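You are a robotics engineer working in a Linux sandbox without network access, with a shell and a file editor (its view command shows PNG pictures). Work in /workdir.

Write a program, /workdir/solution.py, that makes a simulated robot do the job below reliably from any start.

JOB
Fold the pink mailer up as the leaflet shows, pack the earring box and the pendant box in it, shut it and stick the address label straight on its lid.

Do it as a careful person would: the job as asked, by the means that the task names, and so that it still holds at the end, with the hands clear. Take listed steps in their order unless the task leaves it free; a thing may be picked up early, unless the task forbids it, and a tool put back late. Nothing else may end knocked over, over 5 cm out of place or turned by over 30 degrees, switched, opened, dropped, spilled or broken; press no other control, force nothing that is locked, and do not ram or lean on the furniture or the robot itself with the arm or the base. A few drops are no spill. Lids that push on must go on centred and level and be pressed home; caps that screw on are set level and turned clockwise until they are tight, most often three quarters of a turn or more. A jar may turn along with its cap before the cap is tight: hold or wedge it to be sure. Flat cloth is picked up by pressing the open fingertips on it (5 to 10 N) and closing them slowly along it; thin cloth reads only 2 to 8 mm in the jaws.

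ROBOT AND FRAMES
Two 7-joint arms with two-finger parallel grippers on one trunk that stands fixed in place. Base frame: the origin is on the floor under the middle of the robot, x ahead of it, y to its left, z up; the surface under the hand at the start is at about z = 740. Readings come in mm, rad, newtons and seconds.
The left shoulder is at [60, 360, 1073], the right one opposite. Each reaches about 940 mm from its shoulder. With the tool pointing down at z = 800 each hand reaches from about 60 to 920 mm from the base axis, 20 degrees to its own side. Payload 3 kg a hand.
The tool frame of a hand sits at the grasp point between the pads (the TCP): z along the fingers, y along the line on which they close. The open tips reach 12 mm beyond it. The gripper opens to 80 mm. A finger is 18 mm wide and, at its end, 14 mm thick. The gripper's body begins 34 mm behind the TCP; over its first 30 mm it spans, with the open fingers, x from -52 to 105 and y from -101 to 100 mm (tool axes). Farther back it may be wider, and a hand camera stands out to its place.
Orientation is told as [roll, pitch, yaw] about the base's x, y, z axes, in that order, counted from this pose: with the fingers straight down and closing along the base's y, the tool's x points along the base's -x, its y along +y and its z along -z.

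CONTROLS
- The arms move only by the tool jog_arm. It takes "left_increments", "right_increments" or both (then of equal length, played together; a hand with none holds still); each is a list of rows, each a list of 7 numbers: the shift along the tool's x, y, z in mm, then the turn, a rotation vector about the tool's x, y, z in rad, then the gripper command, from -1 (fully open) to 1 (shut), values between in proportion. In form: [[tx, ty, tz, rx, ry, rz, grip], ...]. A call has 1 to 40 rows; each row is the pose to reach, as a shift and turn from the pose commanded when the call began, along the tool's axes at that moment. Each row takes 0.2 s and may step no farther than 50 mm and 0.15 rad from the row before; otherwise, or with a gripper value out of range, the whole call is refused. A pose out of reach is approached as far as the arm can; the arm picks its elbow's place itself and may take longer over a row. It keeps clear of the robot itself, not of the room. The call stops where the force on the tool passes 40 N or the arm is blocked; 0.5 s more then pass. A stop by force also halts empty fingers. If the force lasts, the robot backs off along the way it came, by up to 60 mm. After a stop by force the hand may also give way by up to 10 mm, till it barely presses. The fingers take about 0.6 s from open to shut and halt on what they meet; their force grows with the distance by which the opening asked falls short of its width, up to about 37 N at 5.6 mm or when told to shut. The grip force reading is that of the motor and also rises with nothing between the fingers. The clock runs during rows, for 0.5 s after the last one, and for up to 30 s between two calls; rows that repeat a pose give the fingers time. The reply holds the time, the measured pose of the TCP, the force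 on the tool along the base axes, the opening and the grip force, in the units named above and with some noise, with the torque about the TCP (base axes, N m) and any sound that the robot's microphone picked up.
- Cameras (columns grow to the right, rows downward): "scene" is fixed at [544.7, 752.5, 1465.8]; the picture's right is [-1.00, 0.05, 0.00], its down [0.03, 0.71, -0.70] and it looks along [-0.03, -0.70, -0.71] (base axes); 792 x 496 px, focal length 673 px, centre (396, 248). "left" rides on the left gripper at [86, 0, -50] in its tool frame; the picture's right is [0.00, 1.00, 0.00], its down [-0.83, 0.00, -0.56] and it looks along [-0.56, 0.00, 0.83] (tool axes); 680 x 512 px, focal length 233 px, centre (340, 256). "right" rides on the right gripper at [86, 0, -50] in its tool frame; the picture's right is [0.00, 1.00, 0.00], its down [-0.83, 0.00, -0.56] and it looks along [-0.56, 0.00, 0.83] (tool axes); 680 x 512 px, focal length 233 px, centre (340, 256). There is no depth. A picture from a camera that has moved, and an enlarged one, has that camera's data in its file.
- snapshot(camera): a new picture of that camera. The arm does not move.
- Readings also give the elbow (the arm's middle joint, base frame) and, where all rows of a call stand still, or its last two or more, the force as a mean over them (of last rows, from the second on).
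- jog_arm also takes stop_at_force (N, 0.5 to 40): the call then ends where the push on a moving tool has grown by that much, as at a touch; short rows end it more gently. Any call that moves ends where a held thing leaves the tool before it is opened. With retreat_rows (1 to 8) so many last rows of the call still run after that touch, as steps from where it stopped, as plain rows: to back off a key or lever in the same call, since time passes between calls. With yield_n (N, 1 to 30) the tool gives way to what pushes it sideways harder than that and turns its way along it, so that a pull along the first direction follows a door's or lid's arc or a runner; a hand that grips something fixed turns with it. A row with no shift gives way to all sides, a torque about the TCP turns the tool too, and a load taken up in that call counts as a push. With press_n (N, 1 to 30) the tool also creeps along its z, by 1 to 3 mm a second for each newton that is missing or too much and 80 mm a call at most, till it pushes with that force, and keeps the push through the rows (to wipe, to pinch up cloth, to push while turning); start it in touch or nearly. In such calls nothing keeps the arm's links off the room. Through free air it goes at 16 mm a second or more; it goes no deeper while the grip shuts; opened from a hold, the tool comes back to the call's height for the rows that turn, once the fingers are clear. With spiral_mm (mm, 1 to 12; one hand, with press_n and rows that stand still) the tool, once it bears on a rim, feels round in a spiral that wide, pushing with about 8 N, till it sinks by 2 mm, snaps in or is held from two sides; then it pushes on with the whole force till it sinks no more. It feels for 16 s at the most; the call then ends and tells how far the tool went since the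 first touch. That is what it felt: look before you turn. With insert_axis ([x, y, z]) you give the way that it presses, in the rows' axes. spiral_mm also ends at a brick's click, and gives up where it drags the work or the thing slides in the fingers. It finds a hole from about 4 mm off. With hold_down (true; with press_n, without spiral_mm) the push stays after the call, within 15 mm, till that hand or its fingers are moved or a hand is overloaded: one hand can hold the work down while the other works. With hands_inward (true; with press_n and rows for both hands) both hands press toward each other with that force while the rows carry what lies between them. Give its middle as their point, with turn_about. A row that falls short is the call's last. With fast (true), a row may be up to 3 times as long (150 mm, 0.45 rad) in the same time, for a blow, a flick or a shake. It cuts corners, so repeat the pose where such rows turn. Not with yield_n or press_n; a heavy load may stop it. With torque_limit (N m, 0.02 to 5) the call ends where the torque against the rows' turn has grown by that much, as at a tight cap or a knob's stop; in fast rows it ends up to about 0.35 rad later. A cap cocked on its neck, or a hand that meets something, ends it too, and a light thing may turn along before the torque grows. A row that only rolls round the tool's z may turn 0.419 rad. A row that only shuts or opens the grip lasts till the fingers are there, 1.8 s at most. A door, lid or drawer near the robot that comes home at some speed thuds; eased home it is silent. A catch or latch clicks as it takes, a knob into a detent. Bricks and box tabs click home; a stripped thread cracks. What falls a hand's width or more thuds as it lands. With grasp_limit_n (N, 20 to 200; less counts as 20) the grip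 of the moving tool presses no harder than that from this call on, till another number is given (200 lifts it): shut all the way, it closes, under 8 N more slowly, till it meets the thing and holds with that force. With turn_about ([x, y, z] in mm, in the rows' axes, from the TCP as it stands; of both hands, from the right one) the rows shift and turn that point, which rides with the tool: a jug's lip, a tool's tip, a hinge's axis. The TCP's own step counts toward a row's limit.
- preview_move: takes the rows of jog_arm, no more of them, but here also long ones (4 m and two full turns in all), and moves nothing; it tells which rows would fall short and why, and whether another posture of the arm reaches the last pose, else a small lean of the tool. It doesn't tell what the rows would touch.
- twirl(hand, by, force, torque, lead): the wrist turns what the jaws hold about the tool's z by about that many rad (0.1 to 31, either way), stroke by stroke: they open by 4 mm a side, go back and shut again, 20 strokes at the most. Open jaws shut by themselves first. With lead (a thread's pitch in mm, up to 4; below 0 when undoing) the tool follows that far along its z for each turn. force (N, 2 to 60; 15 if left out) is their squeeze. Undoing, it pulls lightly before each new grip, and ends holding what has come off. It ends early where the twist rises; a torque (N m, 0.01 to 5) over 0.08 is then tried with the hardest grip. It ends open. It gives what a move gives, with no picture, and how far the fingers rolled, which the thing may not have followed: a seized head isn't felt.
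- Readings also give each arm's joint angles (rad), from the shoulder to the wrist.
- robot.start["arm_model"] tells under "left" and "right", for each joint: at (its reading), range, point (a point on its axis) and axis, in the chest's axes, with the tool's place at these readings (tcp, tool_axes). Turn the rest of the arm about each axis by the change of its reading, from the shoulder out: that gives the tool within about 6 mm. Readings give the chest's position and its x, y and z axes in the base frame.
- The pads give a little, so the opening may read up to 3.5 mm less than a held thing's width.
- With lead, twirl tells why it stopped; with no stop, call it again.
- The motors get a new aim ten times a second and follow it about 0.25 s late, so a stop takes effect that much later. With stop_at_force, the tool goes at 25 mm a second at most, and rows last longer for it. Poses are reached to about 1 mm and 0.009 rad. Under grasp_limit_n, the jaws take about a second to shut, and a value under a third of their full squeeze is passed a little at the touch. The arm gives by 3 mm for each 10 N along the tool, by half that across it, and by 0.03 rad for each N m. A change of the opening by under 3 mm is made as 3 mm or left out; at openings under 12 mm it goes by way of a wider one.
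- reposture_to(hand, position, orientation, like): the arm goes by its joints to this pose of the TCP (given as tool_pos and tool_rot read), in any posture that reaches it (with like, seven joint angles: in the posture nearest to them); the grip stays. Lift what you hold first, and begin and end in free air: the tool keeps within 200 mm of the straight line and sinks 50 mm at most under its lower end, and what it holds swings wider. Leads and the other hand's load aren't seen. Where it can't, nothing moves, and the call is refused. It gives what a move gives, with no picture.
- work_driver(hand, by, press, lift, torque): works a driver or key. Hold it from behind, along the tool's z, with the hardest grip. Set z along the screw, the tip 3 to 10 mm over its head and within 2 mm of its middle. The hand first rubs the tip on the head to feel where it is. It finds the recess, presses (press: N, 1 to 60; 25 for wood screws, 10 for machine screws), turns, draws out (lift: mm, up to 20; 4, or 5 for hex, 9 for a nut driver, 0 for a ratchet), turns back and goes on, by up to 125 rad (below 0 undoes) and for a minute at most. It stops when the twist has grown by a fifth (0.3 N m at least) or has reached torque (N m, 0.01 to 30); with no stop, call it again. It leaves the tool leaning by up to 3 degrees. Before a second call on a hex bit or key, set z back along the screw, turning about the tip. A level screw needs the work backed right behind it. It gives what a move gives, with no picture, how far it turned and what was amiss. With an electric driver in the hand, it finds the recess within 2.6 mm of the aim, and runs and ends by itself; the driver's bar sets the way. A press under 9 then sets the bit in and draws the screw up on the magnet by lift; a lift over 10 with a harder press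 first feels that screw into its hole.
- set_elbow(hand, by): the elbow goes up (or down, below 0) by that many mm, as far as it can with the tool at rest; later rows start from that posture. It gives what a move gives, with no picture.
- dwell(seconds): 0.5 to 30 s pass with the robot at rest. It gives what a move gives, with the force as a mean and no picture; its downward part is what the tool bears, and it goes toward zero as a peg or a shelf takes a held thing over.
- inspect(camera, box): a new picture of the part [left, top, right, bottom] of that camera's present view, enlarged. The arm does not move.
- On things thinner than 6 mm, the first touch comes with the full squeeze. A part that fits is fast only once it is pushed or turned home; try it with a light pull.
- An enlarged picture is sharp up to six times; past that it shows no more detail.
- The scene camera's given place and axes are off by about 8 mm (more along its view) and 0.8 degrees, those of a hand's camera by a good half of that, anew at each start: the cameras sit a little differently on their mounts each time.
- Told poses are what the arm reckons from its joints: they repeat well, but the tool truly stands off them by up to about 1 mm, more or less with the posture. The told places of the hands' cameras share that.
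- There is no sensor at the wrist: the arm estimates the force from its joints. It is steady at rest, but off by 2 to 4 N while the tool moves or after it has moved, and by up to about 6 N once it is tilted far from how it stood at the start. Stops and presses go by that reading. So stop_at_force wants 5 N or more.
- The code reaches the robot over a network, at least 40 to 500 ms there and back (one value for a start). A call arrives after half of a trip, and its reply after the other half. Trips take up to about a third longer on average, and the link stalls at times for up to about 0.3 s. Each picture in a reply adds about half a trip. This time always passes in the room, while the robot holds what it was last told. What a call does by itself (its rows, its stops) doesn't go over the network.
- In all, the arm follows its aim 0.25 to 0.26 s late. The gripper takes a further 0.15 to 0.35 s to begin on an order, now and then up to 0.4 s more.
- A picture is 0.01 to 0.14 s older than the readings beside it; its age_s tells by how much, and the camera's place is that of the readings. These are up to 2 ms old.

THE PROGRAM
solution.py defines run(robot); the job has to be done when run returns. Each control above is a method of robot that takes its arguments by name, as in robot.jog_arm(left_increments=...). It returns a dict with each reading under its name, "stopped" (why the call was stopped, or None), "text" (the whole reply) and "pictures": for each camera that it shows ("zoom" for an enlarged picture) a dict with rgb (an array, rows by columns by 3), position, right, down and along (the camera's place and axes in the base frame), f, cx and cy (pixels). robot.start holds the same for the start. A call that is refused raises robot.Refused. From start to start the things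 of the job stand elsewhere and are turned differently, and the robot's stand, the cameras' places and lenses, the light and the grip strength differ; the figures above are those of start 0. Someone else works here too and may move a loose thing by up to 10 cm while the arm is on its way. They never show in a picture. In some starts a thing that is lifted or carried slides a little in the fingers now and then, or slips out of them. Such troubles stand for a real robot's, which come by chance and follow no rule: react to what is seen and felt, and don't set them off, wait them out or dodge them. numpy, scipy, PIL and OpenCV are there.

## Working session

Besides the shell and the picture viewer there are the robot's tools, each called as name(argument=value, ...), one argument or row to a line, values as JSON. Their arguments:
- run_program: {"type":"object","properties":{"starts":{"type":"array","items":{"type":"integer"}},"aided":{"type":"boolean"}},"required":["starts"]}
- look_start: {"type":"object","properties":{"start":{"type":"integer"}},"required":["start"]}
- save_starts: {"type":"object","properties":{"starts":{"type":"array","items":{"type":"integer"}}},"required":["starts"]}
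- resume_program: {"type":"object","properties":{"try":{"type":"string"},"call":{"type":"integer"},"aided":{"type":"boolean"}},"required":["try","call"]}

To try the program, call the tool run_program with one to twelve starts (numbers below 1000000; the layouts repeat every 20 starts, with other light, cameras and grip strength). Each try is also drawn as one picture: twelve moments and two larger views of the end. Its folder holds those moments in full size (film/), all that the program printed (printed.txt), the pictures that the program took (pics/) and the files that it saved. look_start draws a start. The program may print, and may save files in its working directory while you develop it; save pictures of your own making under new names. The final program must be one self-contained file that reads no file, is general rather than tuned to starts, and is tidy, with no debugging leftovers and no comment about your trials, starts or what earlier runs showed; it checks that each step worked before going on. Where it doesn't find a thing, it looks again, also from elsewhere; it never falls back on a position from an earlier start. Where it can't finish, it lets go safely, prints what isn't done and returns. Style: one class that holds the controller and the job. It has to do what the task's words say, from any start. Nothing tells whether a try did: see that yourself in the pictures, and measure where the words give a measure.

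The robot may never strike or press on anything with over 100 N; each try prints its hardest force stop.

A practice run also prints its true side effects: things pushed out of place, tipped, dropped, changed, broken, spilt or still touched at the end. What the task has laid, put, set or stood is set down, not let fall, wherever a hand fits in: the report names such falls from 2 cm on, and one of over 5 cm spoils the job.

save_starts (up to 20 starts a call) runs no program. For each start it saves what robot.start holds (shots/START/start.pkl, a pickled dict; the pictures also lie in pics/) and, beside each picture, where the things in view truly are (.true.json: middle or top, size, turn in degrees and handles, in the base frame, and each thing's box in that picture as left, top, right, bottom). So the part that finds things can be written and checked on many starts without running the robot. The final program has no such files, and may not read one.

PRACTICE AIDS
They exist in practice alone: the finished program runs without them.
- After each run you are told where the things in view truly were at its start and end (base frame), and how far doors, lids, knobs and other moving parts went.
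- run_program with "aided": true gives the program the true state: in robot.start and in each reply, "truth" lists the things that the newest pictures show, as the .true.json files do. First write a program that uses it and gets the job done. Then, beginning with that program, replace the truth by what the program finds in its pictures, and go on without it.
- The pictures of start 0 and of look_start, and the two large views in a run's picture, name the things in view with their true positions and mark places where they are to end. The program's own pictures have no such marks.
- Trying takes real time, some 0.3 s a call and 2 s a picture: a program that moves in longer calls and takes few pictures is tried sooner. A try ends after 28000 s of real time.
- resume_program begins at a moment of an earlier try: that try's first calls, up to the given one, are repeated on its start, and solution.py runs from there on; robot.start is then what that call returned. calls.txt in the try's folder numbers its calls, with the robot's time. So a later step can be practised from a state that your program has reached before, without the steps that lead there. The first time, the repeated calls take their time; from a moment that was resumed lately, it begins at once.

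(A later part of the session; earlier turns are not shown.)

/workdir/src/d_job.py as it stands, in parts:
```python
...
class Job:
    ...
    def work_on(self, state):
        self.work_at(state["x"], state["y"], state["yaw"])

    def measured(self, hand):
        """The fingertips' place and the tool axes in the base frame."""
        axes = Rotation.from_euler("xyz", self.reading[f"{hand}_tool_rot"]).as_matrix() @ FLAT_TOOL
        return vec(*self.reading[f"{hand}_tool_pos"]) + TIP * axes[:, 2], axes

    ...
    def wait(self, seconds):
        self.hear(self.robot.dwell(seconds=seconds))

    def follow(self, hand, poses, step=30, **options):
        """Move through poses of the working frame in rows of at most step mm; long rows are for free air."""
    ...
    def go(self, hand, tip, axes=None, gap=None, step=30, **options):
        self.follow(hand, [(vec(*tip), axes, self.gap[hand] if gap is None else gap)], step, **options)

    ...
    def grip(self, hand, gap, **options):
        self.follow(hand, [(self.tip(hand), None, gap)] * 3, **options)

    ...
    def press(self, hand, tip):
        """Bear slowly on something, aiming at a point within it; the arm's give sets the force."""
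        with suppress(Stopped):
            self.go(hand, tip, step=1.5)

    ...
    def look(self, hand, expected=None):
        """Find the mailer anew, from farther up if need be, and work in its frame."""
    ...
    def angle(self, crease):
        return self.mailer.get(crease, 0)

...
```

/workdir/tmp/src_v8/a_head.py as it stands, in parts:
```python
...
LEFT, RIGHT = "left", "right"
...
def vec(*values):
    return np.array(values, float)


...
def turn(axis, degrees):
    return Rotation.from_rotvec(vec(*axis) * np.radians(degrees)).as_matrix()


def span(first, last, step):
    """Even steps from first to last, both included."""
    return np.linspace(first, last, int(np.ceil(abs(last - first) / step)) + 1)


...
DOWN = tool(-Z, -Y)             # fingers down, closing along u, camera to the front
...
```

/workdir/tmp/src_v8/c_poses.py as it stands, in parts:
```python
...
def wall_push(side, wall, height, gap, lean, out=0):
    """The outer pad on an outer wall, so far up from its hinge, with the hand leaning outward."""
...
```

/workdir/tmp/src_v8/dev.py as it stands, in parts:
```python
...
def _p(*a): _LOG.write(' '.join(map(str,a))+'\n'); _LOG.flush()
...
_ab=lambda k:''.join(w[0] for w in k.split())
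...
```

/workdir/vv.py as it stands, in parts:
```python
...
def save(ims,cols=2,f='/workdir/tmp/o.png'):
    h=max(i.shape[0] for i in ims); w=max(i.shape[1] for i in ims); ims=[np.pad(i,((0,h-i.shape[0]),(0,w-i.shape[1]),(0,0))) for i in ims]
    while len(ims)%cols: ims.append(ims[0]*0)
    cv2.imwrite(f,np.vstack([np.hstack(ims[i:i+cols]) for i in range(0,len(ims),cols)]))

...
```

resume_program(
  try="117_start4006",
  call=215,
  aided=true,
)

```text
start 4006: the program ran to its end; ended at 443 s after 3 calls; force stops 0; side effects: order box right back ear is still touched; order box left inner is still touched; picture: runs/119_start4006/film.png
truly, at the start (base frame, mm): pink mailer middle [486.0, 5.0, 741.0], turned -65.0 degrees; earring box middle [491.0, 308.0, 760.0], turned -66.0 degrees; pink mailer inside top [490.0, 6.0, 743.0], turned -65.0 degrees; pendant box middle [591.0, 353.0, 760.0], turned -66.0 degrees; address label middle [487.0, -319.0, 815.0], turned -79.0 degrees; pink mailer right inner wall middle [562.0, -160.0, 741.0], turned to 0.0 degrees (shut 90.0, open 0.0); pink mailer right wall top middle [548.0, -130.0, 741.0], turned to 0.0 degrees (shut 90.0, open 0.0); label feeder middle [529.0, -311.0, 777.0], turned -79.0 degrees; pink mailer right outer wall middle [534.0, -99.0, 741.0], turned to -0.0 degrees (shut 90.0, open 0.0); order board middle [546.0, 332.0, 745.0], turned -66.0 degrees; pink mailer right front ear middle [454.0, -124.0, 741.0], turned to -0.0 degrees (shut 90.0, open 0.0); pink mailer right back ear middle [605.0, -55.0, 741.0], turned to 0.0 degrees (shut 90.0, open 0.0); pink mailer right lid wing middle [678.0, -11.0, 741.0], turned to 0.0 degrees (shut 90.0, open 0.0); pink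 mailer front wall middle [409.0, -31.0, 741.0], turned to 0.0 degrees (shut 90.0, open 0.0); pink mailer left lid wing middle [599.0, 160.0, 741.0], turned to 0.0 degrees (shut 90.0, open 0.0); pink mailer back wall middle [563.0, 40.0, 741.0], turned to -0.0 degrees (shut 90.0, open 0.0)
truly, at the end (base frame, mm): pink mailer middle [513.0, 27.0, 741.0], turned -77.0 degrees; earring box middle [491.0, 308.0, 760.0], turned -66.0 degrees; pendant box middle [591.0, 353.0, 760.0], turned -66.0 degrees; pink mailer left inner wall middle [497.0, 93.0, 782.0], turned to 131.7 degrees (shut 90.0, open 0.0); pink mailer left outer wall middle [494.0, 108.0, 772.0], turned to 89.8 degrees (shut 90.0, open 0.0); pink mailer right back ear middle [569.0, -57.0, 771.0], turned to 50.6 degrees (shut 90.0, open 0.0); pink mailer left wall top middle [494.0, 107.0, 806.0], turned to 22.9 degrees (shut 90.0, open 0.0); pink mailer left front ear middle [463.0, 98.0, 772.0], turned to 89.5 degrees (shut 90.0, open 0.0); pink mailer right outer wall middle [538.0, -84.0, 742.0], turned to 0.6 degrees (shut 90.0, open 0.0); pink mailer right front ear middle [499.0, -59.0, 772.0], turned to 86.6 degrees (shut 90.0, open 0.0); pink mailer right wall top middle [546.0, -117.0, 742.0], turned to -0.1 degrees (shut 90.0, open 0.0); pink mailer right lid wing middle [588.0, -52.0, 855.0], turned to 0.8 degrees (shut 90.0, open 0.0); pink mailer front wall middle [458.0, 15.0, 772.0], turned to 85.7 degrees (shut 90.0, open 0.0); pink mailer right inner wall middle [553.0, -149.0, 742.0], turned to 0.1 degrees (shut 90.0, open 0.0); pink mailer back wall middle [566.0, 39.0, 772.0], turned to 89.1 degrees (shut 90.0, open 0.0); pink mailer left lid wing middle [546.0, 132.0, 855.0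], turned to 0.1 degrees (shut 90.0, open 0.0)
truly, parts that move: pink mailer right inner wall turns from 90 (shut) to 0 (open) degrees: 0 at the start, 0 to 0.2 on the way, 0.1 at the end; pink mailer right wall top turns from 90 (shut) to 0 (open) degrees: 0 at the start, -0.2 to 0.1 on the way, -0.1 at the end; pink mailer right outer wall turns from 90 (shut) to 0 (open) degrees: -0 at the start, -0 to 0.9 on the way, 0.6 at the end; pink mailer right front ear turns from 90 (shut) to 0 (open) degrees: -0 at the start, -31.6 to 147.3 on the way, 86.6 at the end; pink mailer right back ear turns from 90 (shut) to 0 (open) degrees: 0 at the start, 0 to 138.5 on the way, 50.6 at the end; pink mailer right lid wing turns from 90 (shut) to 0 (open) degrees: 0 at the start, 0 to 0.8 on the way, 0.8 at the end; pink mailer front wall turns from 90 (shut) to 0 (open) degrees: 0 at the start, 0 to 147.9 on the way, 85.7 at the end; pink mailer left lid wing turns from 90 (shut) to 0 (open) degrees: 0 at the start, 0 to 0.1 on the way, 0.1 at the end
```

```bash
cd /workdir && cat runs/119_start4006/log.txt; ls runs/119_start4006/pics | grep png; python3 - <<'EOF'
from PIL import Image
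import glob
P=sorted(glob.glob('runs/119_start4006/pics/*.png'))[-3:]
S=Image.new('RGB',(1480,1024))
for i,p in enumerate(P):
    S.paste(Image.open(p),((i%2)*680,(i//2)*512))
S.paste(Image.open('runs/117_start4006/pics/248_left.png'),(800,512))
S.save('tmp/p.png')
EOF
```

```text
tips [-70.2 -12.2  27.5] [104.   27.4  41.3] 27.3
PROBE after push o/t/i 90 23 132 ('tilt', 0, 'off', [2.3, -4.5, 1.0], 3.0) ff 0.5
{'left inner wall': 132, 'left outer wall': 90, 'right back ear': 51, 'left wall top': 23, 'left front ear': 90, 'left back ear': 90, 'right outer wall': 1, 'right front ear': 87, 'right wall top': 0, 'right lid wing': 1, 'front wall': 86, 'right inner wall': 0, 'back wall': 89, 'left lid wing': 0}
{'name': 'pink mailer', 'centre': [513.0, 27.0, 741.0], 'size': [166.0, 108.0, 3.0], 'yaw': -77.0, 'tilt': 0, 'foot_top_z': [740.0, 743.0]}
mounts {'left': array([-4.8, -1.3,  0.3,  0.2,  0.2, -0.6]), 'right': array([-0.2, -2.1,  0.6, -0.3,  0.5,  0.3])} t=443
255_left.png
256_right.png
257_scene.png
```

View /workdir/tmp/p.png

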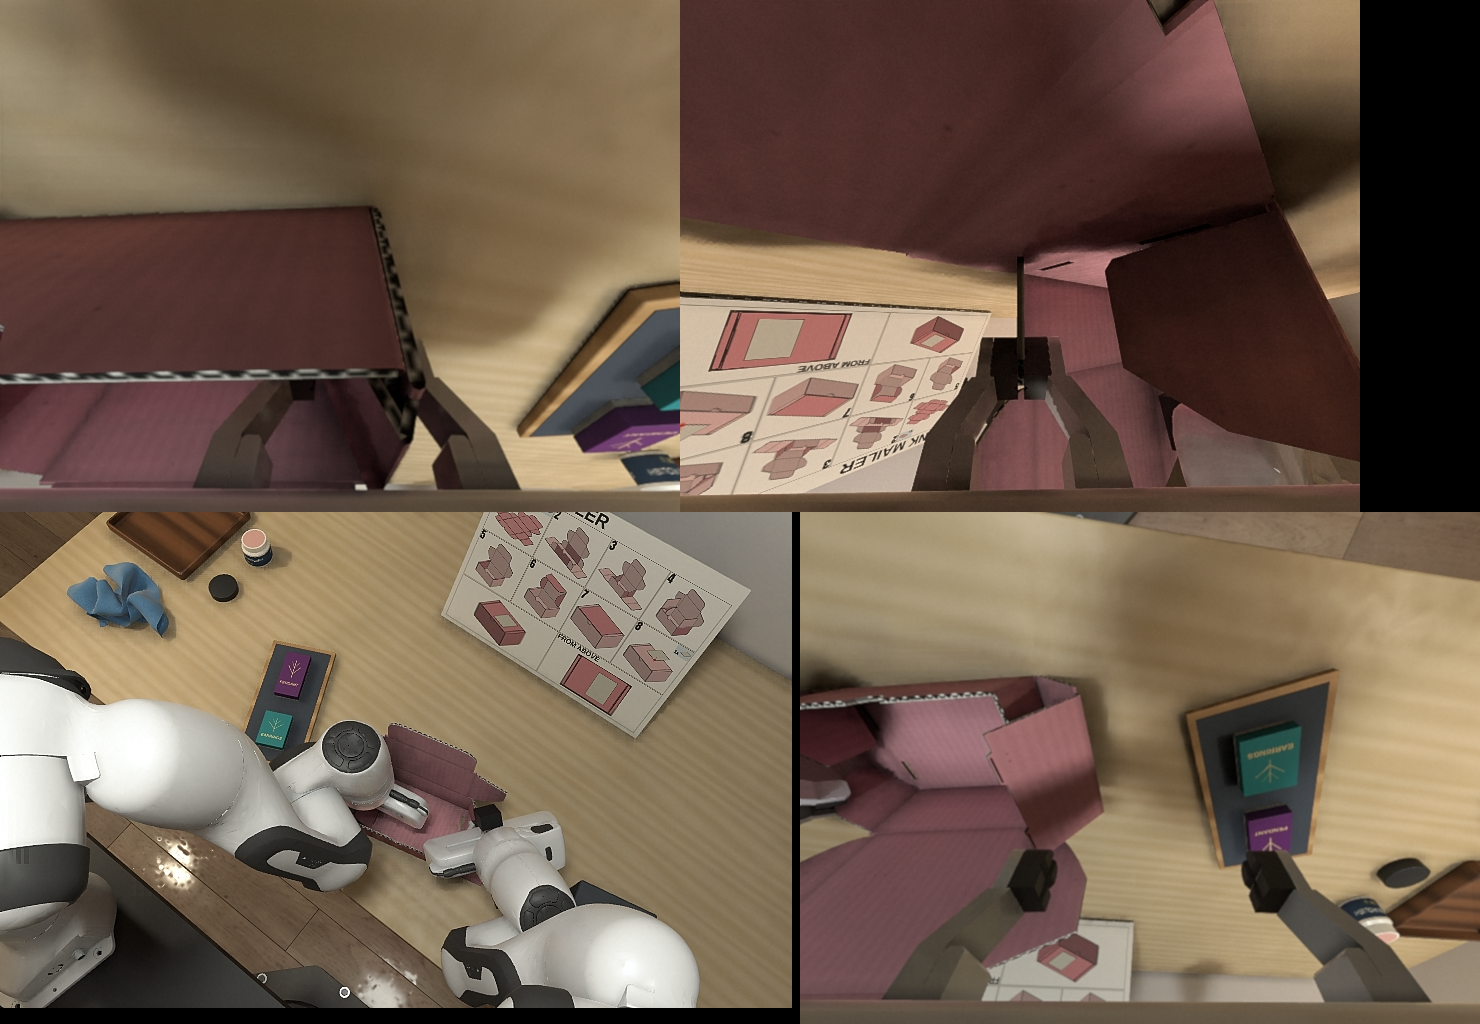

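```bash
cd /workdir && cat > /tmp/x.py <<'EOF'
def sync(s,n):
    s.robot.n=n
    s.aim={h:s.measured(h) for h in s.aim}
def full(s,tag):
    T={}
    for c in (LEFT,RIGHT): s.robot.snapshot(camera=c); T.update(s.robot.fresh)
    t=T['pink mailer']
    _p('P',tag,{_ab(k[12:]):round(v['now']) for k,v in sorted(T.items()) if 'now' in v and abs(v['now'])>1},t['centre'],t['yaw'],t['tilt'],'F',(vec(*s.reading['left_force'])@s.axes).round(),(vec(*s.reading['right_force'])@s.axes).round())
def exp(s):
    sync(s,209); s.gap={LEFT:80,RIGHT:0}
    s.mailer.update(x=517,y=30,yaw=-80); s.mailer.update({'back wall':88,'left outer wall':48,'left wall top':50,'left inner wall':30}); s.mailer.pop('base',None); s.work_on(s.mailer)
    s.look(LEFT, {"back wall": 90, "right back ear": 48})
    full(s,'before')
    side=-1; hand=LEFT; now=min(50,s.angle('left outer wall')); _p('now',now)
    tip, axes, gap = wall_push(side, now, 54, 80, 24, out=10)
    s.follow(hand, [(tip + (side * 20, 0, 70), axes, gap), (tip + (side * 3, 0, 10), axes)])
    s.go(hand, tip, step=4)
    keys = [(54, 80, 24), (54, 52, 24), (46, 48, 19), (36, 44, 10), (30, 34, 4), (25, 28, 0)]
    A=span(now - 2, 90, 3)
    for k in range(0,len(A),3):
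        s.follow(hand, [wall_push(side, a, *keys[0]) for a in A[k:k+3]]); full(s,A[k:k+3][-1])
    for first, last in zip(keys, keys[1:]):
        s.follow(hand, [wall_push(side, 90, *key) for key in np.linspace(first, last, 6)[1:]]); full(s,last)
EOF
./mk2 x 118_4006 9
```

```text
resume 118_start4006 call 204
```

resume_program(
  try="117_start4006",
  call=209,
  aided=true,
)

```text
start 4006: the program ran to its end; ended at 453 s after 39 calls; force stops 0; side effects: order box right back ear is still touched; order box left inner is still touched; picture: runs/120_start4006/film.png
truly, at the start (base frame, mm): pink mailer middle [486.0, 5.0, 741.0], turned -65.0 degrees; earring box middle [491.0, 308.0, 760.0], turned -66.0 degrees; pink mailer inside top [490.0, 6.0, 743.0], turned -65.0 degrees; pendant box middle [591.0, 353.0, 760.0], turned -66.0 degrees; address label middle [487.0, -319.0, 815.0], turned -79.0 degrees; pink mailer right inner wall middle [562.0, -160.0, 741.0], turned to 0.0 degrees (shut 90.0, open 0.0); pink mailer right wall top middle [548.0, -130.0, 741.0], turned to 0.0 degrees (shut 90.0, open 0.0); label feeder middle [529.0, -311.0, 777.0], turned -79.0 degrees; pink mailer right outer wall middle [534.0, -99.0, 741.0], turned to -0.0 degrees (shut 90.0, open 0.0); order board middle [546.0, 332.0, 745.0], turned -66.0 degrees; pink mailer right front ear middle [454.0, -124.0, 741.0], turned to -0.0 degrees (shut 90.0, open 0.0); pink mailer right back ear middle [605.0, -55.0, 741.0], turned to 0.0 degrees (shut 90.0, open 0.0); pink mailer right lid wing middle [678.0, -11.0, 741.0], turned to 0.0 degrees (shut 90.0, open 0.0); pink mailer front wall middle [409.0, -31.0, 741.0], turned to 0.0 degrees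 (shut 90.0, open 0.0); pink mailer left lid wing middle [599.0, 160.0, 741.0], turned to 0.0 degrees (shut 90.0, open 0.0); pink mailer back wall middle [563.0, 40.0, 741.0], turned to -0.0 degrees (shut 90.0, open 0.0)
truly, at the end (base frame, mm): pink mailer middle [513.0, 28.0, 741.0], turned -77.0 degrees; earring box middle [491.0, 308.0, 760.0], turned -66.0 degrees; pendant box middle [591.0, 353.0, 760.0], turned -66.0 degrees; pink mailer left inner wall middle [498.0, 94.0, 782.0], turned to 131.0 degrees (shut 90.0, open 0.0); pink mailer left outer wall middle [495.0, 109.0, 772.0], turned to 89.7 degrees (shut 90.0, open 0.0); pink mailer right back ear middle [569.0, -57.0, 771.0], turned to 50.2 degrees (shut 90.0, open 0.0); pink mailer left front ear middle [464.0, 99.0, 772.0], turned to 89.5 degrees (shut 90.0, open 0.0); pink mailer left wall top middle [495.0, 108.0, 806.0], turned to 22.9 degrees (shut 90.0, open 0.0); pink mailer right outer wall middle [538.0, -84.0, 742.0], turned to 0.6 degrees (shut 90.0, open 0.0); pink mailer right front ear middle [499.0, -59.0, 772.0], turned to 86.6 degrees (shut 90.0, open 0.0); pink mailer right wall top middle [545.0, -117.0, 742.0], turned to -0.1 degrees (shut 90.0, open 0.0); pink mailer right lid wing middle [588.0, -52.0, 855.0], turned to 0.8 degrees (shut 90.0, open 0.0); pink mailer front wall middle [458.0, 15.0, 772.0], turned to 85.7 degrees (shut 90.0, open 0.0); pink mailer right inner wall middle [552.0, -149.0, 742.0], turned to 0.1 degrees (shut 90.0, open 0.0); pink mailer back wall middle [566.0, 39.0, 772.0], turned to 89.1 degrees (shut 90.0, open 0.0); pink mailer left lid wing middle [547.0, 132.0, 855.0], turned to 0.1 degrees (shut 90.0, open 0.0)
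truly, parts that move: pink mailer right inner wall turns from 90 (shut) to 0 (open) degrees: 0 at the start, 0 to 0.2 on the way, 0.1 at the end; pink mailer right wall top turns from 90 (shut) to 0 (open) degrees: 0 at the start, -0.2 to 0.1 on the way, -0.1 at the end; pink mailer right outer wall turns from 90 (shut) to 0 (open) degrees: -0 at the start, -0 to 0.9 on the way, 0.6 at the end; pink mailer right front ear turns from 90 (shut) to 0 (open) degrees: -0 at the start, -31.6 to 147.3 on the way, 86.6 at the end; pink mailer right back ear turns from 90 (shut) to 0 (open) degrees: 0 at the start, 0 to 138.5 on the way, 50.2 at the end; pink mailer right lid wing turns from 90 (shut) to 0 (open) degrees: 0 at the start, 0 to 0.8 on the way, 0.8 at the end; pink mailer front wall turns from 90 (shut) to 0 (open) degrees: 0 at the start, 0 to 147.9 on the way, 85.7 at the end; pink mailer left lid wing turns from 90 (shut) to 0 (open) degrees: 0 at the start, 0 to 0.1 on the way, 0.1 at the end
```

```bash
cd /workdir && grep -v '^ m#' runs/120_start4006/log.txt | cut -c1-260
```

```text
 L#211 exp:1634 l sh0.87 (514.9,29.4,-80.1)±0.2 err[ 0.9 -0.6 -0.1] tilt0 bw*=88±0/88 lwt=51±2/13 liw=32±2/70 rbe*=50±4/48
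P before {'bw': 88, 'liw': 70, 'lwt': 13, 'rbe': 48, 'rfe': 87} [514.0, 30.0, 742.0] -80.0 0 F [-0. -2.  1.] [0. 2. 5.]
now 43.71535855129348
P 47.39590460408248 {'lbe': 87, 'lfe': 87, 'liw': 70, 'low': 49, 'lwt': 13, 'rbe': 48, 'rfe': 87} [514.0, 30.0, 742.0] -80.0 0 F [ 1. -2.  0.] [-0.  1.  5.]
P 55.916723683265985 {'lbe': 87, 'lfe': 87, 'liw': 70, 'low': 57, 'lwt': 13, 'rbe': 48, 'rfe': 87} [514.0, 30.0, 742.0] -80.0 0 F [ 0. -2. -0.] [-0.  2.  4.]
P 64.43754276244948 {'lbe': 87, 'lfe': 87, 'liw': 70, 'low': 65, 'lwt': 13, 'rbe': 48, 'rfe': 87} [514.0, 30.0, 742.0] -79.0 0 F [-1. -3. -1.] [-0.  2.  4.]
P 72.95836184163299 {'lbe': 88, 'lfe': 87, 'liw': 70, 'low': 73, 'lwt': 13, 'rbe': 48, 'rfe': 87} [514.0, 30.0, 742.0] -79.0 0 F [-2. -3.  0.] [0. 2. 5.]
P 81.4791809208165 {'lbe': 89, 'lfe': 88, 'liw': 70, 'low': 81, 'lwt': 13, 'rbe': 49, 'rfe': 87} [513.0, 29.0, 742.0] -79.0 0 F [-2. -3.  0.] [-0.  3.  4.]
P 90.0 {'lbe': 90, 'lfe': 90, 'liw': 70, 'low': 90, 'lwt': 13, 'rbe': 49, 'rfe': 87} [513.0, 29.0, 742.0] -79.0 0 F [-2. -3. -0.] [0. 2. 4.]
P (54, 52, 24) {'lbe': 89, 'lfe': 89, 'liw': 74, 'low': 87, 'lwt': 13, 'rbe': 50, 'rfe': 87} [513.0, 27.0, 741.0] -77.0 0 F [-1. -2.  1.] [0. 2. 5.]
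P (46, 48, 19) {'lbe': 89, 'lfe': 89, 'liw': 88, 'low': 87, 'lwt': 16, 'rbe': 51, 'rfe': 87} [513.0, 26.0, 741.0] -77.0 0 F [-1. -3.  0.] [-1.  3.  4.]
P (36, 44, 10) {'fw': 86, 'lbe': 89, 'lfe': 89, 'liw': 107, 'low': 86, 'lwt': 20, 'rbe': 51, 'rfe': 87} [513.0, 26.0, 741.0] -77.0 0 F [-0. -1. -0.] [-1.  3.  4.]
P (30, 34, 4) {'fw': 86, 'lbe': 89, 'lfe': 89, 'liw': 122, 'low': 88, 'lwt': 22, 'rbe': 51, 'rfe': 87} [512.0, 26.0, 741.0] -77.0 0 F [ 0. -2.  1.] [-1.  3.  5.]
P (25, 28, 0) {'fw': 86, 'lbe': 90, 'lfe': 90, 'liw': 131, 'low': 90, 'lwt': 23, 'rbe': 50, 'rfe': 87} [513.0, 28.0, 741.0] -77.0 0 F [ 1. -0.  0.] [-2.  3.  4.]
mounts {'left': array([-4.8, -1.3,  0.3,  0.2,  0.2, -0.6]), 'right': array([-0.2, -2.1,  0.6, -0.3,  0.5,  0.3])} t=452
```

```bash
cd /workdir && python3 - <<'EOF'
s=open('/tmp/x.py').read()
s=s[:s.index('def exp')]
open('/tmp/xbase.py','w').write(s)
open('/tmp/x.py','w').write(s+'''
def exp(s):
    sync(s,215); s.gap={LEFT:28,RIGHT:0}
    s.mailer.update(x=514.9,y=29.4,yaw=-80.1); s.mailer.pop('base',None); s.work_on(s.mailer)
    side,hand,v=-1,LEFT,-8
    s.clicks=0
    for lean in (0, 4, 8, 12):
        s.go(hand, (side * 72, v, 22), DOWN, gap=28, step=2); full(s,('open',lean))
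        s.follow(hand, [(vec(side * (85 - gap / 2), v, 22), turn(Y, side * lean * (28 - gap) / 18) @ DOWN, gap) for gap in span(25, 10, 3)]); full(s,'gap10')
        s.grip(hand, 0)
        s.wait(1 + lean / 2); full(s,'shut')
        s.go(hand, (side * 80, v, 21), DOWN, step=1)
        s.press(hand, (side * 80, v, 15)); full(s,'press15')
        s.grip(hand, 26); full(s,'open26')
        s.press(hand, (side * 80, v, 10)); full(s,'press10')
        if s.clicks: break
''')
EOF
./mk2 x 118_4006 9
```

```text
resume 118_start4006 call 204
```

resume_program(
  try="117_start4006",
  call=215,
  aided=true,
)

```text
start 4006: the program ran to its end; ended at 517 s after 80 calls; force stops 0; side effects: order box right back ear is still touched; order box left inner is still touched; order box left roll is still touched; picture: runs/121_start4006/film.png
truly, at the start (base frame, mm): pink mailer middle [486.0, 5.0, 741.0], turned -65.0 degrees; earring box middle [491.0, 308.0, 760.0], turned -66.0 degrees; pink mailer inside top [490.0, 6.0, 743.0], turned -65.0 degrees; pendant box middle [591.0, 353.0, 760.0], turned -66.0 degrees; address label middle [487.0, -319.0, 815.0], turned -79.0 degrees; pink mailer right inner wall middle [562.0, -160.0, 741.0], turned to 0.0 degrees (shut 90.0, open 0.0); pink mailer right wall top middle [548.0, -130.0, 741.0], turned to 0.0 degrees (shut 90.0, open 0.0); label feeder middle [529.0, -311.0, 777.0], turned -79.0 degrees; pink mailer right outer wall middle [534.0, -99.0, 741.0], turned to -0.0 degrees (shut 90.0, open 0.0); order board middle [546.0, 332.0, 745.0], turned -66.0 degrees; pink mailer right front ear middle [454.0, -124.0, 741.0], turned to -0.0 degrees (shut 90.0, open 0.0); pink mailer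 right back ear middle [605.0, -55.0, 741.0], turned to 0.0 degrees (shut 90.0, open 0.0); pink mailer right lid wing middle [678.0, -11.0, 741.0], turned to 0.0 degrees (shut 90.0, open 0.0); pink mailer front wall middle [409.0, -31.0, 741.0], turned to 0.0 degrees (shut 90.0, open 0.0); pink mailer left lid wing middle [599.0, 160.0, 741.0], turned to 0.0 degrees (shut 90.0, open 0.0); pink mailer back wall middle [563.0, 40.0, 741.0], turned to -0.0 degrees (shut 90.0, open 0.0)
truly, at the end (base frame, mm): pink mailer middle [514.0, 31.0, 741.0], turned -79.0 degrees; earring box middle [491.0, 308.0, 760.0], turned -66.0 degrees; pendant box middle [591.0, 353.0, 760.0], turned -66.0 degrees; pink mailer left outer wall middle [499.0, 113.0, 772.0], turned to 90.0 degrees (shut 90.0, open 0.0); pink mailer left inner wall middle [502.0, 99.0, 774.0], turned to 85.5 degrees (shut 90.0, open 0.0); pink mailer left front ear middle [468.0, 104.0, 772.0], turned to 89.6 degrees (shut 90.0, open 0.0); pink mailer right back ear middle [568.0, -57.0, 771.0], turned to 47.9 degrees (shut 90.0, open 0.0); pink mailer left wall top middle [500.0, 109.0, 803.0], turned to 81.1 degrees (shut 90.0, open 0.0); pink mailer right outer wall middle [535.0, -81.0, 742.0], turned to 0.5 degrees (shut 90.0, open 0.0); pink mailer right front ear middle [497.0, -55.0, 772.0], turned to 86.6 degrees (shut 90.0, open 0.0); pink mailer right wall top middle [542.0, -114.0, 742.0], turned to -0.1 degrees (shut 90.0, open 0.0); pink mailer right lid wing middle [585.0, -52.0, 855.0], turned to 0.8 degrees (shut 90.0, open 0.0); pink mailer right inner wall middle [548.0, -147.0, 742.0], turned to 0.1 degrees (shut 90.0, open 0.0); pink mailer front wall middle [459.0, 21.0, 771.0],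 turned to 85.8 degrees (shut 90.0, open 0.0); pink mailer back wall middle [568.0, 41.0, 772.0], turned to 89.6 degrees (shut 90.0, open 0.0); pink mailer left lid wing middle [551.0, 134.0, 855.0], turned to 0.1 degrees (shut 90.0, open 0.0)
truly, parts that move: pink mailer right inner wall turns from 90 (shut) to 0 (open) degrees: 0 at the start, 0 to 0.1 on the way, 0.1 at the end; pink mailer right wall top turns from 90 (shut) to 0 (open) degrees: 0 at the start, -0.1 to 0 on the way, -0.1 at the end; pink mailer right outer wall turns from 90 (shut) to 0 (open) degrees: -0 at the start, -0 to 0.6 on the way, 0.5 at the end; pink mailer right front ear turns from 90 (shut) to 0 (open) degrees: -0 at the start, -0 to 86.6 on the way, 86.6 at the end; pink mailer right back ear turns from 90 (shut) to 0 (open) degrees: 0 at the start, 0 to 50.6 on the way, 47.9 at the end; pink mailer right lid wing turns from 90 (shut) to 0 (open) degrees: 0 at the start, 0 to 0.8 on the way, 0.8 at the end; pink mailer front wall turns from 90 (shut) to 0 (open) degrees: 0 at the start, 0 to 85.9 on the way, 85.8 at the end; pink mailer left lid wing turns from 90 (shut) to 0 (open) degrees: 0 at the start, 0 to 0.1 on the way, 0.1 at the end
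```

```bash
cd /workdir && cat runs/121_start4006/log.txt | sed -e "s/'//g" -e 's/  */ /g' | cut -c1-200
```

```text
 m#216 exp:1638 l[-72. -8. 22.] e[0.8 0.1 0.9] a0.3 F[ 1 -2 4] g27.3 oF[0 2 5] q4:0.71 
P (open, 0) {bw: 89, fw: 86, lfe: 90, liw: 133, low: 90, lwt: 23, rbe: 50, rfe: 87} [514.0, 28.0, 741.0] -78.0 0 F [ 1. -2. 4.] [0. 2. 5.]
 m#219 exp:1639 l[-80. -8. 22.] e[ 0.4 1. -0.3] a0.7 F[6 1 2] g12.9 oF[-2 1 6] q4:0.69 
P gap10 {bw: 89, fw: 86, lfe: 90, liw: 126, low: 90, lwt: 48, rbe: 48, rfe: 87} [513.0, 31.0, 742.0] -79.0 0 F [6. 1. 2.] [-2. 1. 6.]
 m#222 exp:1640 l[-80. -8. 22.] e[-0.6 0.7 -0.5] a0.7 F[-1 0 2] g9.0 oF[0 0 5] q4:0.69 
P shut {bw: 89, fw: 86, lfe: 90, liw: 121, low: 90, lwt: 58, rbe: 49, rfe: 87} [513.0, 29.0, 742.0] -79.0 0 F [-1. 0. 1.] [-0. 0. 5.]
 m#226 exp:1642 l[-80. -8. 21.] e[-0.5 0.8 0.4] a0.6 F[1 0 3] g9.0 oF[0 0 5] q4:0.69 
 m#227 press:817,exp:1643 l[-80. -8. 15.] e[-0.4 0.8 6.3] a0.7 F[-3 -5 19] g9.0 oF[0 1 4] q4:0.69 
P press15 {bw: 89, fw: 86, lfe: 90, liw: 120, low: 90, lwt: 59, rbe: 49, rfe: 87} [513.0, 30.0, 741.0] -79.0 0 F [-3. -5. 19.] [-0. 1. 4.]
 m#230 exp:1644 l[-80. -8. 15.] e[-0.2 0.6 6.5] a0.5 F[ 3 -1 0] g26.1 oF[0 0 5] q4:0.69 
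P open26 {bw: 89, fw: 86, lfe: 90, liw: 117, low: 90, lwt: 51, rbe: 49, rfe: 87} [513.0, 30.0, 741.0] -79.0 0 F [ 3. -1. 0.] [0. 0. 5.]
 m#233 press:817,exp:1645 l[-80. -8. 10.] e[1.4 0.7 8.5] a0.7 F[ 0 -6 20] g26.1 oF[0 1 5] q4:0.69 
P press10 {bw: 89, fw: 86, lfe: 89, liw: 86, low: 89, lwt: 82, rbe: 49, rfe: 87} [513.0, 30.0, 741.0] -79.0 0 F [-0. -6. 20.] [-0. 1. 5.]
 m#236 exp:1638 l[-72. -8. 22.] e[-0.2 0.1 -0.7] a0.4 F[-1 -2 0] g27.7 oF[0 1 5] q4:0.71 
P (open, 4) {bw: 89, fw: 86, lfe: 89, liw: 98, low: 89, lwt: 60, rbe: 49, rfe: 87} [514.0, 30.0, 742.0] -79.0 0 F [-1. -2. -0.] [0. 1. 5.]
 m#239 exp:1639 l[-80. -8. 22.] e[ 0.3 0.9 -1.1] a0.3 F[3 0 2] g10.1 oF[-1 1 6] q4:0.67 
P gap10 {bw: 89, fw: 86, lfe: 90, liw: 117, low: 90, lwt: 62, rbe: 49, rfe: 87} [514.0, 30.0, 741.0] -79.0 0 F [3. 0. 2.] [-1. 1. 6.]
 m#242 exp:1640 l[-80. -8. 22.] e[ 0.2 0.8 -1.2] a1.0 F[4 0 2] g9.8 oF[-1 1 5] q4:0.67 
P shut {bw: 89, fw: 86, lfe: 90, liw: 117, low: 90, lwt: 63, rbe: 49, rfe: 87} [514.0, 30.0, 741.0] -79.0 0 F [4. 0. 2.] [-1. 1. 5.]
 m#246 exp:1642 l[-80. -8. 21.] e[-0.4 0.7 -0.3] a0.3 F[1 0 4] g9.0 oF[-1 0 6] q4:0.69 
 m#247 press:817,exp:1643 l[-80. -8. 15.] e[-0.4 0.7 5.7] a0.4 F[-3 -2 19] g9.0 oF[-1 1 4] q4:0.69 
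P press15 {bw: 89, fw: 86, lfe: 90, liw: 116, low: 90, lwt: 64, rbe: 49, rfe: 87} [514.0, 30.0, 741.0] -79.0 0 F [-3. -2. 19.] [-1. 1. 4.]
 m#250 exp:1644 l[-80. -8. 15.] e[-0.5 0.7 5.9] a0.8 F[ 2 -1 2] g26.1 oF[0 1 5] q4:0.69 
P open26 {bw: 89, fw: 86, lfe: 89, liw: 108, low: 89, lwt: 61, rbe: 48, rfe: 87} [514.0, 30.0, 742.0] -79.0 0 F [ 2. -1. 2.] [-0. 1. 5.]
 m#253 press:817,exp:1645 l[-80. -8. 10.] e[1.2 1.2 8.4] a0.7 F[-1 -4 23] g26.1 oF[-1 2 4] q4:0.69 
P press10 {bw: 90, fw: 86, lfe: 89, liw: 88, low: 89, lwt: 80, rbe: 49, rfe: 87} [514.0, 30.0, 741.0] -79.0 0 F [-1. -4. 23.] [-1. 2. 4.]
 m#256 exp:1638 l[-72. -8. 22.] e[-0. 0.1 -0.5] a0.3 F[-3 -2 2] g27.7 oF[0 1 5] q4:0.71 
P (open, 8) {bw: 89, fw: 86, lfe: 89, liw: 97, low: 89, lwt: 61, rbe: 49, rfe: 87} [514.0, 30.0, 742.0] -79.0 0 F [-3. -2. 2.] [-0. 1. 5.]
 m#259 exp:1639 l[-80. -8. 22.] e[ 1. 1.1 -0.9] a0.4 F[2 0 0] g11.3 oF[0 1 5] q4:0.66 
P gap10 {bw: 90, fw: 86, lfe: 90, liw: 117, low: 90, lwt: 63, rbe: 49, rfe: 87} [515.0, 30.0, 741.0] -79.0 0 F [2. 0. 0.] [-0. 1. 5.]
 m#262 exp:1640 l[-80. -8. 22.] e[ 0.1 1. -0.7] a0.8 F[2 0 2] g10.9 oF[-1 0 4] q4:0.65 
P shut {bw: 90, fw: 86, lfe: 90, liw: 117, low: 90, lwt: 63, rbe: 48, rfe: 87} [514.0, 31.0, 741.0] -79.0 0 F [1. 1. 2.] [-1. 0. 5.]
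 m#266 exp:1642 l[-80. -8. 21.] e[-0.6 0.3 -0.4] a0.3 F[-3 0 3] g9.4 oF[1 0 5] q4:0.69 
 m#267 press:817,exp:1643 l[-80. -8. 15.] e[-0.5 0.4 5.6] a0.3 F[-3 -4 15] g9.4 oF[1 0 5] q4:0.69 
P press15 {bw: 90, fw: 86, lfe: 90, liw: 115, low: 90, lwt: 65, rbe: 48, rfe: 87} [514.0, 30.0, 741.0] -79.0 0 F [-3. -4. 15.] [1. 0. 5.]
 m#270 exp:1644 l[-80. -8. 15.] e[-0.4 -0. 5.7] a0.3 F[ 1 -1 0] g26.1 oF[1 0 5] q4:0.69 
P open26 {bw: 90, fw: 86, lfe: 89, liw: 106, low: 89, lwt: 62, rbe: 48, rfe: 87} [514.0, 30.0, 742.0] -79.0 0 F [ 1. -1. -0.] [ 1. -0. 5.]
 m#273 press:817,exp:1645 l[-80. -8. 10.] e[1.9 0.6 8.6] a0.7 F[-4 -6 22] g26.1 oF[0 1 5] q4:0.69 
P press10 {bw: 90, fw: 86, lfe: 90, liw: 87, low: 90, lwt: 80, rbe: 48, rfe: 87} [514.0, 30.0, 741.0] -79.0 0 F [-4. -6. 22.] [0. 1. 5.]
 m#276 exp:1638 l[-72. -8. 22.] e[-0.4 0.4 -0.5] a0.4 F[-2 0 0] g27.7 oF[1 0 5] q4:0.71 
P (open, 12) {bw: 90, fw: 86, lfe: 89, liw: 97, low: 89, lwt: 62, rbe: 48, rfe: 87} [514.0, 30.0, 742.0] -79.0 0 F [-2. -0. -0.] [1. 0. 5.]
 m#279 exp:1639 l[-80. -8. 22.] e[ 0.2 0.4 -0.6] a0.4 F[ 0 1 -1] g12.9 oF[-1 1 4] q4:0.64 
P gap10 {bw: 90, fw: 86, lfe: 90, liw: 117, low: 90, lwt: 63, rbe: 48, rfe: 87} [514.0, 31.0, 741.0] -79.0 0 F [ 0. 1. -1.] [-1. 1. 4.]
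 m#282 exp:1640 l[-80. -8. 22.] e[ 0.1 0.4 -0.7] a0.8 F[1 1 0] g12.1 oF[-1 0 4] q4:0.64 
P shut {bw: 90, fw: 86, lfe: 90, liw: 116, low: 90, lwt: 63, rbe: 48, rfe: 87} [514.0, 31.0, 741.0] -79.0 0 F [1. 1. 0.] [-2. 1. 4.]
 m#286 exp:1642 l[-80. -8. 21.] e[-1.6 0.5 -0.4] a0.3 F[-2 0 3] g9.4 oF[0 0 4] q4:0.69 
 m#287 press:817,exp:1643 l[-80. -8. 15.] e[-1.6 0.5 5.6] a0.3 F[-5 -3 16] g9.4 oF[0 0 4] q4:0.69 
P press15 {bw: 90, fw: 86, lfe: 90, liw: 112, low: 90, lwt: 68, rbe: 48, rfe: 87} [514.0, 31.0, 741.0] -79.0 0 F [-5. -3. 16.] [-0. 0. 4.]
 m#290 exp:1644 l[-80. -8. 15.] e[-1.7 0.3 5.9] a0.5 F[ 1 -2 0] g26.1 oF[0 0 4] q4:0.69 
P open26 {bw: 90, fw: 86, lfe: 89, liw: 106, low: 89, lwt: 63, rbe: 48, rfe: 87} [514.0, 31.0, 742.0] -79.0 0 F [ 1. -2. 0.] [ 0. -0. 4.]
 m#293 press:817,exp:1645 l[-80. -8. 10.] e[1. 1.4 8.6] a0.7 F[-4 -5 21] g26.1 oF[0 0 4] q4:0.69 
P press10 {bw: 90, fw: 86, lfe: 90, liw: 86, low: 90, lwt: 81, rbe: 48, rfe: 87} [514.0, 31.0, 741.0] -79.0 0 F [-4. -5. 21.] [-0. 0. 4.]
mounts {left: array([-4.8, -1.3, 0.3, 0.2, 0.2, -0.6]), right: array([-0.2, -2.1, 0.6, -0.3, 0.5, 0.3])} t=517
```

```bash
cd /workdir && cat /tmp/xbase.py > /tmp/x.py && cat >> /tmp/x.py <<'EOF'
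def exp(s):
    sync(s,215); s.gap={LEFT:28,RIGHT:0}
    s.mailer.update(x=514.9,y=29.4,yaw=-80.1); s.mailer.pop('base',None); s.work_on(s.mailer)
    side,hand,v=-1,LEFT,-8
    s.clicks=0
    for lean in (0, 4):
        s.go(hand, (side * 72, v, 22), DOWN, gap=28, step=2)
        s.follow(hand, [(vec(side * (85 - gap / 2), v, 22), turn(Y, side * lean * (28 - gap) / 18) @ DOWN, gap) for gap in span(25, 10, 3)]); full(s,'gap10')
        s.grip(hand, 0)
        s.wait(1 + lean / 2); full(s,'shut')
        s.go(hand, (side * 80, v, 21), DOWN, step=1)
        s.press(hand, (side * 80, v, 15))
        s.grip(hand, 12.2); full(s,'open12')
        s.press(hand, (side * 81, v, 10)); full(s,'press10')
        if s.clicks: break
        s.grip(hand, 0); full(s,'shut again')
        s.grip(hand, 26); full(s,'open')
        s.press(hand, (side * 80, v, 10)); full(s,'press10')
        if s.clicks: break
EOF
./mk2 x 118_4006 9; cat > /workdir/xl <<'EOF'
#!/bin/bash
# newest run's log, compact
f=$(ls -d /workdir/runs/*/ | sort | tail -1)log.txt
sed -e "s/'//g" -e 's/  */ /g' -e 's/bw: [0-9]*, //; s/fw: 8[0-9], //; s/, rbe: [0-9]*, rfe: [0-9]*//' -e 's/ oF\[.*q[0-9]:[0-9.]*//' $f | grep -v '^mounts' | cut -c1-${1:-170}
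EOF
chmod +x xl
```

```text
resume 118_start4006 call 204
```

resume_program(
  try="117_start4006",
  call=215,
  aided=true,
)

```text
start 4006: the program ran to its end; ended at 484 s after 50 calls; force stops 0; side effects: order box right back ear is still touched; order box left roll is still touched; picture: runs/122_start4006/film.png
truly, at the start (base frame, mm): pink mailer middle [486.0, 5.0, 741.0], turned -65.0 degrees; earring box middle [491.0, 308.0, 760.0], turned -66.0 degrees; pink mailer inside top [490.0, 6.0, 743.0], turned -65.0 degrees; pendant box middle [591.0, 353.0, 760.0], turned -66.0 degrees; address label middle [487.0, -319.0, 815.0], turned -79.0 degrees; pink mailer right inner wall middle [562.0, -160.0, 741.0], turned to 0.0 degrees (shut 90.0, open 0.0); pink mailer right wall top middle [548.0, -130.0, 741.0], turned to 0.0 degrees (shut 90.0, open 0.0); label feeder middle [529.0, -311.0, 777.0], turned -79.0 degrees; pink mailer right outer wall middle [534.0, -99.0, 741.0], turned to -0.0 degrees (shut 90.0, open 0.0); order board middle [546.0, 332.0, 745.0], turned -66.0 degrees; pink mailer right front ear middle [454.0, -124.0, 741.0], turned to -0.0 degrees (shut 90.0, open 0.0); pink mailer right back ear middle [605.0, -55.0, 741.0], turned to 0.0 degrees (shut 90.0, open 0.0); pink mailer right lid wing middle [678.0, -11.0, 741.0], turned to 0.0 degrees (shut 90.0, open 0.0); pink mailer front wall middle [409.0, -31.0, 741.0], turned to 0.0 degrees (shut 90.0, open 0.0); pink mailer left lid wing middle [599.0, 160.0, 741.0], turned to 0.0 degrees (shut 90.0, open 0.0); pink mailer back wall middle [563.0, 40.0, 741.0], turned to -0.0 degrees (shut 90.0, open 0.0)
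truly, at the end (base frame, mm): pink mailer middle [515.0, 30.0, 741.0], turned -79.0 degrees; earring box middle [491.0, 308.0, 760.0], turned -66.0 degrees; pendant box middle [591.0, 353.0, 760.0], turned -66.0 degrees; pink mailer left inner wall middle [501.0, 106.0, 773.0], turned to 92.0 degrees (shut 90.0, open 0.0); pink mailer left outer wall middle [500.0, 112.0, 772.0], turned to 90.4 degrees (shut 90.0, open 0.0); pink mailer left front ear middle [469.0, 103.0, 772.0], turned to 90.1 degrees (shut 90.0, open 0.0); pink mailer right back ear middle [568.0, -57.0, 771.0], turned to 48.1 degrees (shut 90.0, open 0.0); pink mailer left wall top middle [501.0, 108.0, 803.0], turned to 88.5 degrees (shut 90.0, open 0.0); pink mailer right outer wall middle [536.0, -82.0, 742.0], turned to 0.5 degrees (shut 90.0, open 0.0); pink mailer right front ear middle [498.0, -55.0, 772.0], turned to 86.6 degrees (shut 90.0, open 0.0); pink mailer right wall top middle [542.0, -115.0, 742.0], turned to -0.1 degrees (shut 90.0, open 0.0); pink mailer right lid wing middle [586.0, -52.0, 855.0], turned to 0.8 degrees (shut 90.0, open 0.0); pink mailer right inner wall middle [548.0, -148.0, 742.0], turned to 0.1 degrees (shut 90.0, open 0.0); pink mailer front wall middle [460.0, 20.0, 772.0], turned to 86.5 degrees (shut 90.0, open 0.0); pink mailer back wall middle [568.0, 40.0, 772.0], turned to 89.6 degrees (shut 90.0, open 0.0); pink mailer left lid wing middle [552.0, 133.0, 855.0], turned to 0.1 degrees (shut 90.0, open 0.0)
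truly, parts that move: pink mailer right inner wall turns from 90 (shut) to 0 (open) degrees: 0 at the start, 0 to 0.1 on the way, 0.1 at the end; pink mailer right wall top turns from 90 (shut) to 0 (open) degrees: 0 at the start, -0.1 to 0 on the way, -0.1 at the end; pink mailer right outer wall turns from 90 (shut) to 0 (open) degrees: -0 at the start, -0 to 0.6 on the way, 0.5 at the end; pink mailer right front ear turns from 90 (shut) to 0 (open) degrees: -0 at the start, -0 to 86.6 on the way, 86.6 at the end; pink mailer right back ear turns from 90 (shut) to 0 (open) degrees: 0 at the start, 0 to 50.6 on the way, 48.1 at the end; pink mailer right lid wing turns from 90 (shut) to 0 (open) degrees: 0 at the start, 0 to 0.8 on the way, 0.8 at the end; pink mailer front wall turns from 90 (shut) to 0 (open) degrees: 0 at the start, 0 to 86.5 on the way, 86.5 at the end; pink mailer left lid wing turns from 90 (shut) to 0 (open) degrees: 0 at the start, 0 to 0.1 on the way, 0.1 at the end
```

```bash
cd /workdir && ./xl
```

```text
 m#216 exp:1637 l[-72. -8. 22.] e[0.6 0.2 0.9] a0.6 F[ 1 -1 3] g27.3 
 m#217 exp:1638 l[-80. -8. 22.] e[-0. 1.1 -0.4] a0.4 F[2 0 1] g12.1 
P gap10 {lfe: 90, liw: 124, low: 90, lwt: 51} [513.0, 30.0, 742.0] -79.0 0 F [ 2. -0. 1.] [-1. 0. 7.]
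 m#220 exp:1639 l[-80. -8. 22.] e[-0.6 0.5 -0.7] a0.5 F[-2 -1 1] g9.0 
P shut {lfe: 90, liw: 121, low: 90, lwt: 58} [513.0, 30.0, 742.0] -79.0 0 F [-2. -1. 1.] [0. 0. 6.]
 m#224 exp:1641 l[-80. -8. 21.] e[-0.5 0.6 0.2] a0.6 F[-2 1 3] g9.0 
 m#225 press:817,exp:1642 l[-80. -8. 15.] e[-0.4 0.7 6.2] a0.5 F[-5 -6 19] g9.0 
 m#226 exp:1643 l[-80. -8. 15.] e[0.1 0.8 6.2] a0.5 F[2 0 0] g12.5 
P open12 {lfe: 90, liw: 122, low: 90, lwt: 53} [514.0, 30.0, 742.0] -79.0 0 F [ 2. -0. -0.] [-0. 1. 5.]
 m#229 press:817,exp:1644 l[-81. -8. 10.] e[1.7 1. 9.6] a0.6 F[-3 -7 25] g13.3 
P press10 {lfe: 90, liw: 105, low: 90, lwt: 71} [514.0, 30.0, 741.0] -79.0 0 F [-3. -7. 25.] [-0. 2. 5.]
 m#232 exp:1646 l[-81. -8. 10.] e[1.3 1. 9.6] a0.5 F[-2 -6 26] g12.1 
P shut again {lfe: 90, liw: 106, low: 90, lwt: 70} [514.0, 30.0, 741.0] -79.0 0 F [-2. -6. 26.] [-0. 2. 5.]
 m#235 exp:1647 l[-81. -8. 10.] e[ 0.6 1.6 10.5] a0.7 F[ 0 -1 2] g26.1 
P open {lfe: 89, liw: 108, low: 89, lwt: 61} [514.0, 30.0, 741.0] -79.0 0 F [-0. -1. 2.] [0. 1. 6.]
 m#238 press:817,exp:1648 l[-80. -8. 10.] e[1.3 1.6 8.6] a0.7 F[-2 -2 23] g26.1 
P press10 {lfe: 89, liw: 89, low: 89, lwt: 79} [514.0, 30.0, 741.0] -79.0 0 F [-2. -2. 23.] [-0. 2. 5.]
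 m#241 exp:1637 l[-72. -8. 22.] e[-0.1 0. -0.7] a0.2 F[-1 -1 0] g27.7 
 m#242 exp:1638 l[-80. -8. 22.] e[ 0.4 1.1 -1. ] a0.2 F[ 2 0 -1] g10.1 
P gap10 {lfe: 90, liw: 119, low: 90, lwt: 61} [515.0, 30.0, 742.0] -79.0 0 F [ 2. -0. -1.] [-0. 1. 6.]
 m#245 exp:1639 l[-80. -8. 22.] e[ 0. 0.7 -1.1] a0.9 F[ 2 0 -1] g9.8 
P shut {lfe: 90, liw: 118, low: 90, lwt: 61} [515.0, 30.0, 742.0] -79.0 0 F [ 1. -0. 3.] [-1. 1. 6.]
 m#249 exp:1641 l[-80. -8. 21.] e[-0.8 -0. -0.1] a0.3 F[-2 1 2] g9.0 
 m#250 press:817,exp:1642 l[-80. -8. 15.] e[-0.7 0.2 5.8] a0.4 F[-7 -5 18] g9.0 
 m#251 exp:1643 l[-80. -8. 15.] e[-0.6 0.1 5.9] a0.2 F[ 0 0 -1] g12.5 
P open12 {lfe: 90, liw: 116, low: 90, lwt: 61} [515.0, 30.0, 742.0] -79.0 0 F [ 0. -0. -1.] [-0. 1. 6.]
 m#254 press:817,exp:1644 l[-81. -8. 10.] e[1.8 1. 9.7] a0.7 F[-6 -6 24] g12.5 
P press10 {lfe: 90, liw: 107, low: 90, lwt: 69} [515.0, 30.0, 741.0] -79.0 0 F [-6. -6. 24.] [-1. 2. 5.]
 m#257 exp:1646 l[-81. -8. 10.] e[0.4 1.4 9.5] a0.6 F[-5 -4 24] g9.4 
P shut again {lfe: 90, liw: 107, low: 90, lwt: 73} [515.0, 30.0, 741.0] -79.0 0 F [-5. -4. 24.] [-1. 2. 4.]
 m#260 exp:1647 l[-81. -8. 10.] e[0.9 1.8 9.7] a0.7 F[ 0 -1 0] g26.1 
P open {lfe: 90, liw: 109, low: 90, lwt: 70} [515.0, 30.0, 741.0] -79.0 0 F [-0. -1. -0.] [-1. 2. 5.]
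 HEARD 263 jog_arm heard: click, click
 m#263 press:817,exp:1648 l[-80. -8. 10.] e[1.4 1.5 7.5] a0.7 F[-4 -2 19] g26.1 heard: click, click
P press10 {lfe: 90, liw: 92, low: 90, lwt: 88} [515.0, 30.0, 741.0] -79.0 0 F [-4. -2. 19.] [-1. 2. 4.]
```

```bash
cd /workdir && cat /tmp/xbase.py > /tmp/x.py && cat >> /tmp/x.py <<'EOF'
def exp(s):
    sync(s,215); s.gap={LEFT:28,RIGHT:0}
    s.mailer.update(x=514.9,y=29.4,yaw=-80.1); s.mailer.pop('base',None); s.work_on(s.mailer)
    side,hand,v=-1,LEFT,-8
    s.clicks=0
    for lean in (0, 4):
        s.go(hand, (side * 72, v, 22), DOWN, gap=28, step=2)
        s.follow(hand, [(vec(side * (85 - gap / 2), v, 22), turn(Y, side * lean * (28 - gap) / 18) @ DOWN, gap) for gap in span(25, 10, 3)]); full(s,'gap10')
        s.grip(hand, 0)
        s.wait(1 + lean / 2); full(s,'shut')
        s.go(hand, (side * 80, v, 22), DOWN, step=1)
        s.grip(hand, 9.5); full(s,'open9.5')
        s.press(hand, (side * 80, v, 10)); full(s,'press10')
        if s.clicks: break
        s.grip(hand, 26); full(s,'open')
        s.press(hand, (side * 80, v, 10)); full(s,'press10')
        if s.clicks: break
EOF
./mk2 x 118_4006 9
```

```text
resume 118_start4006 call 204
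```

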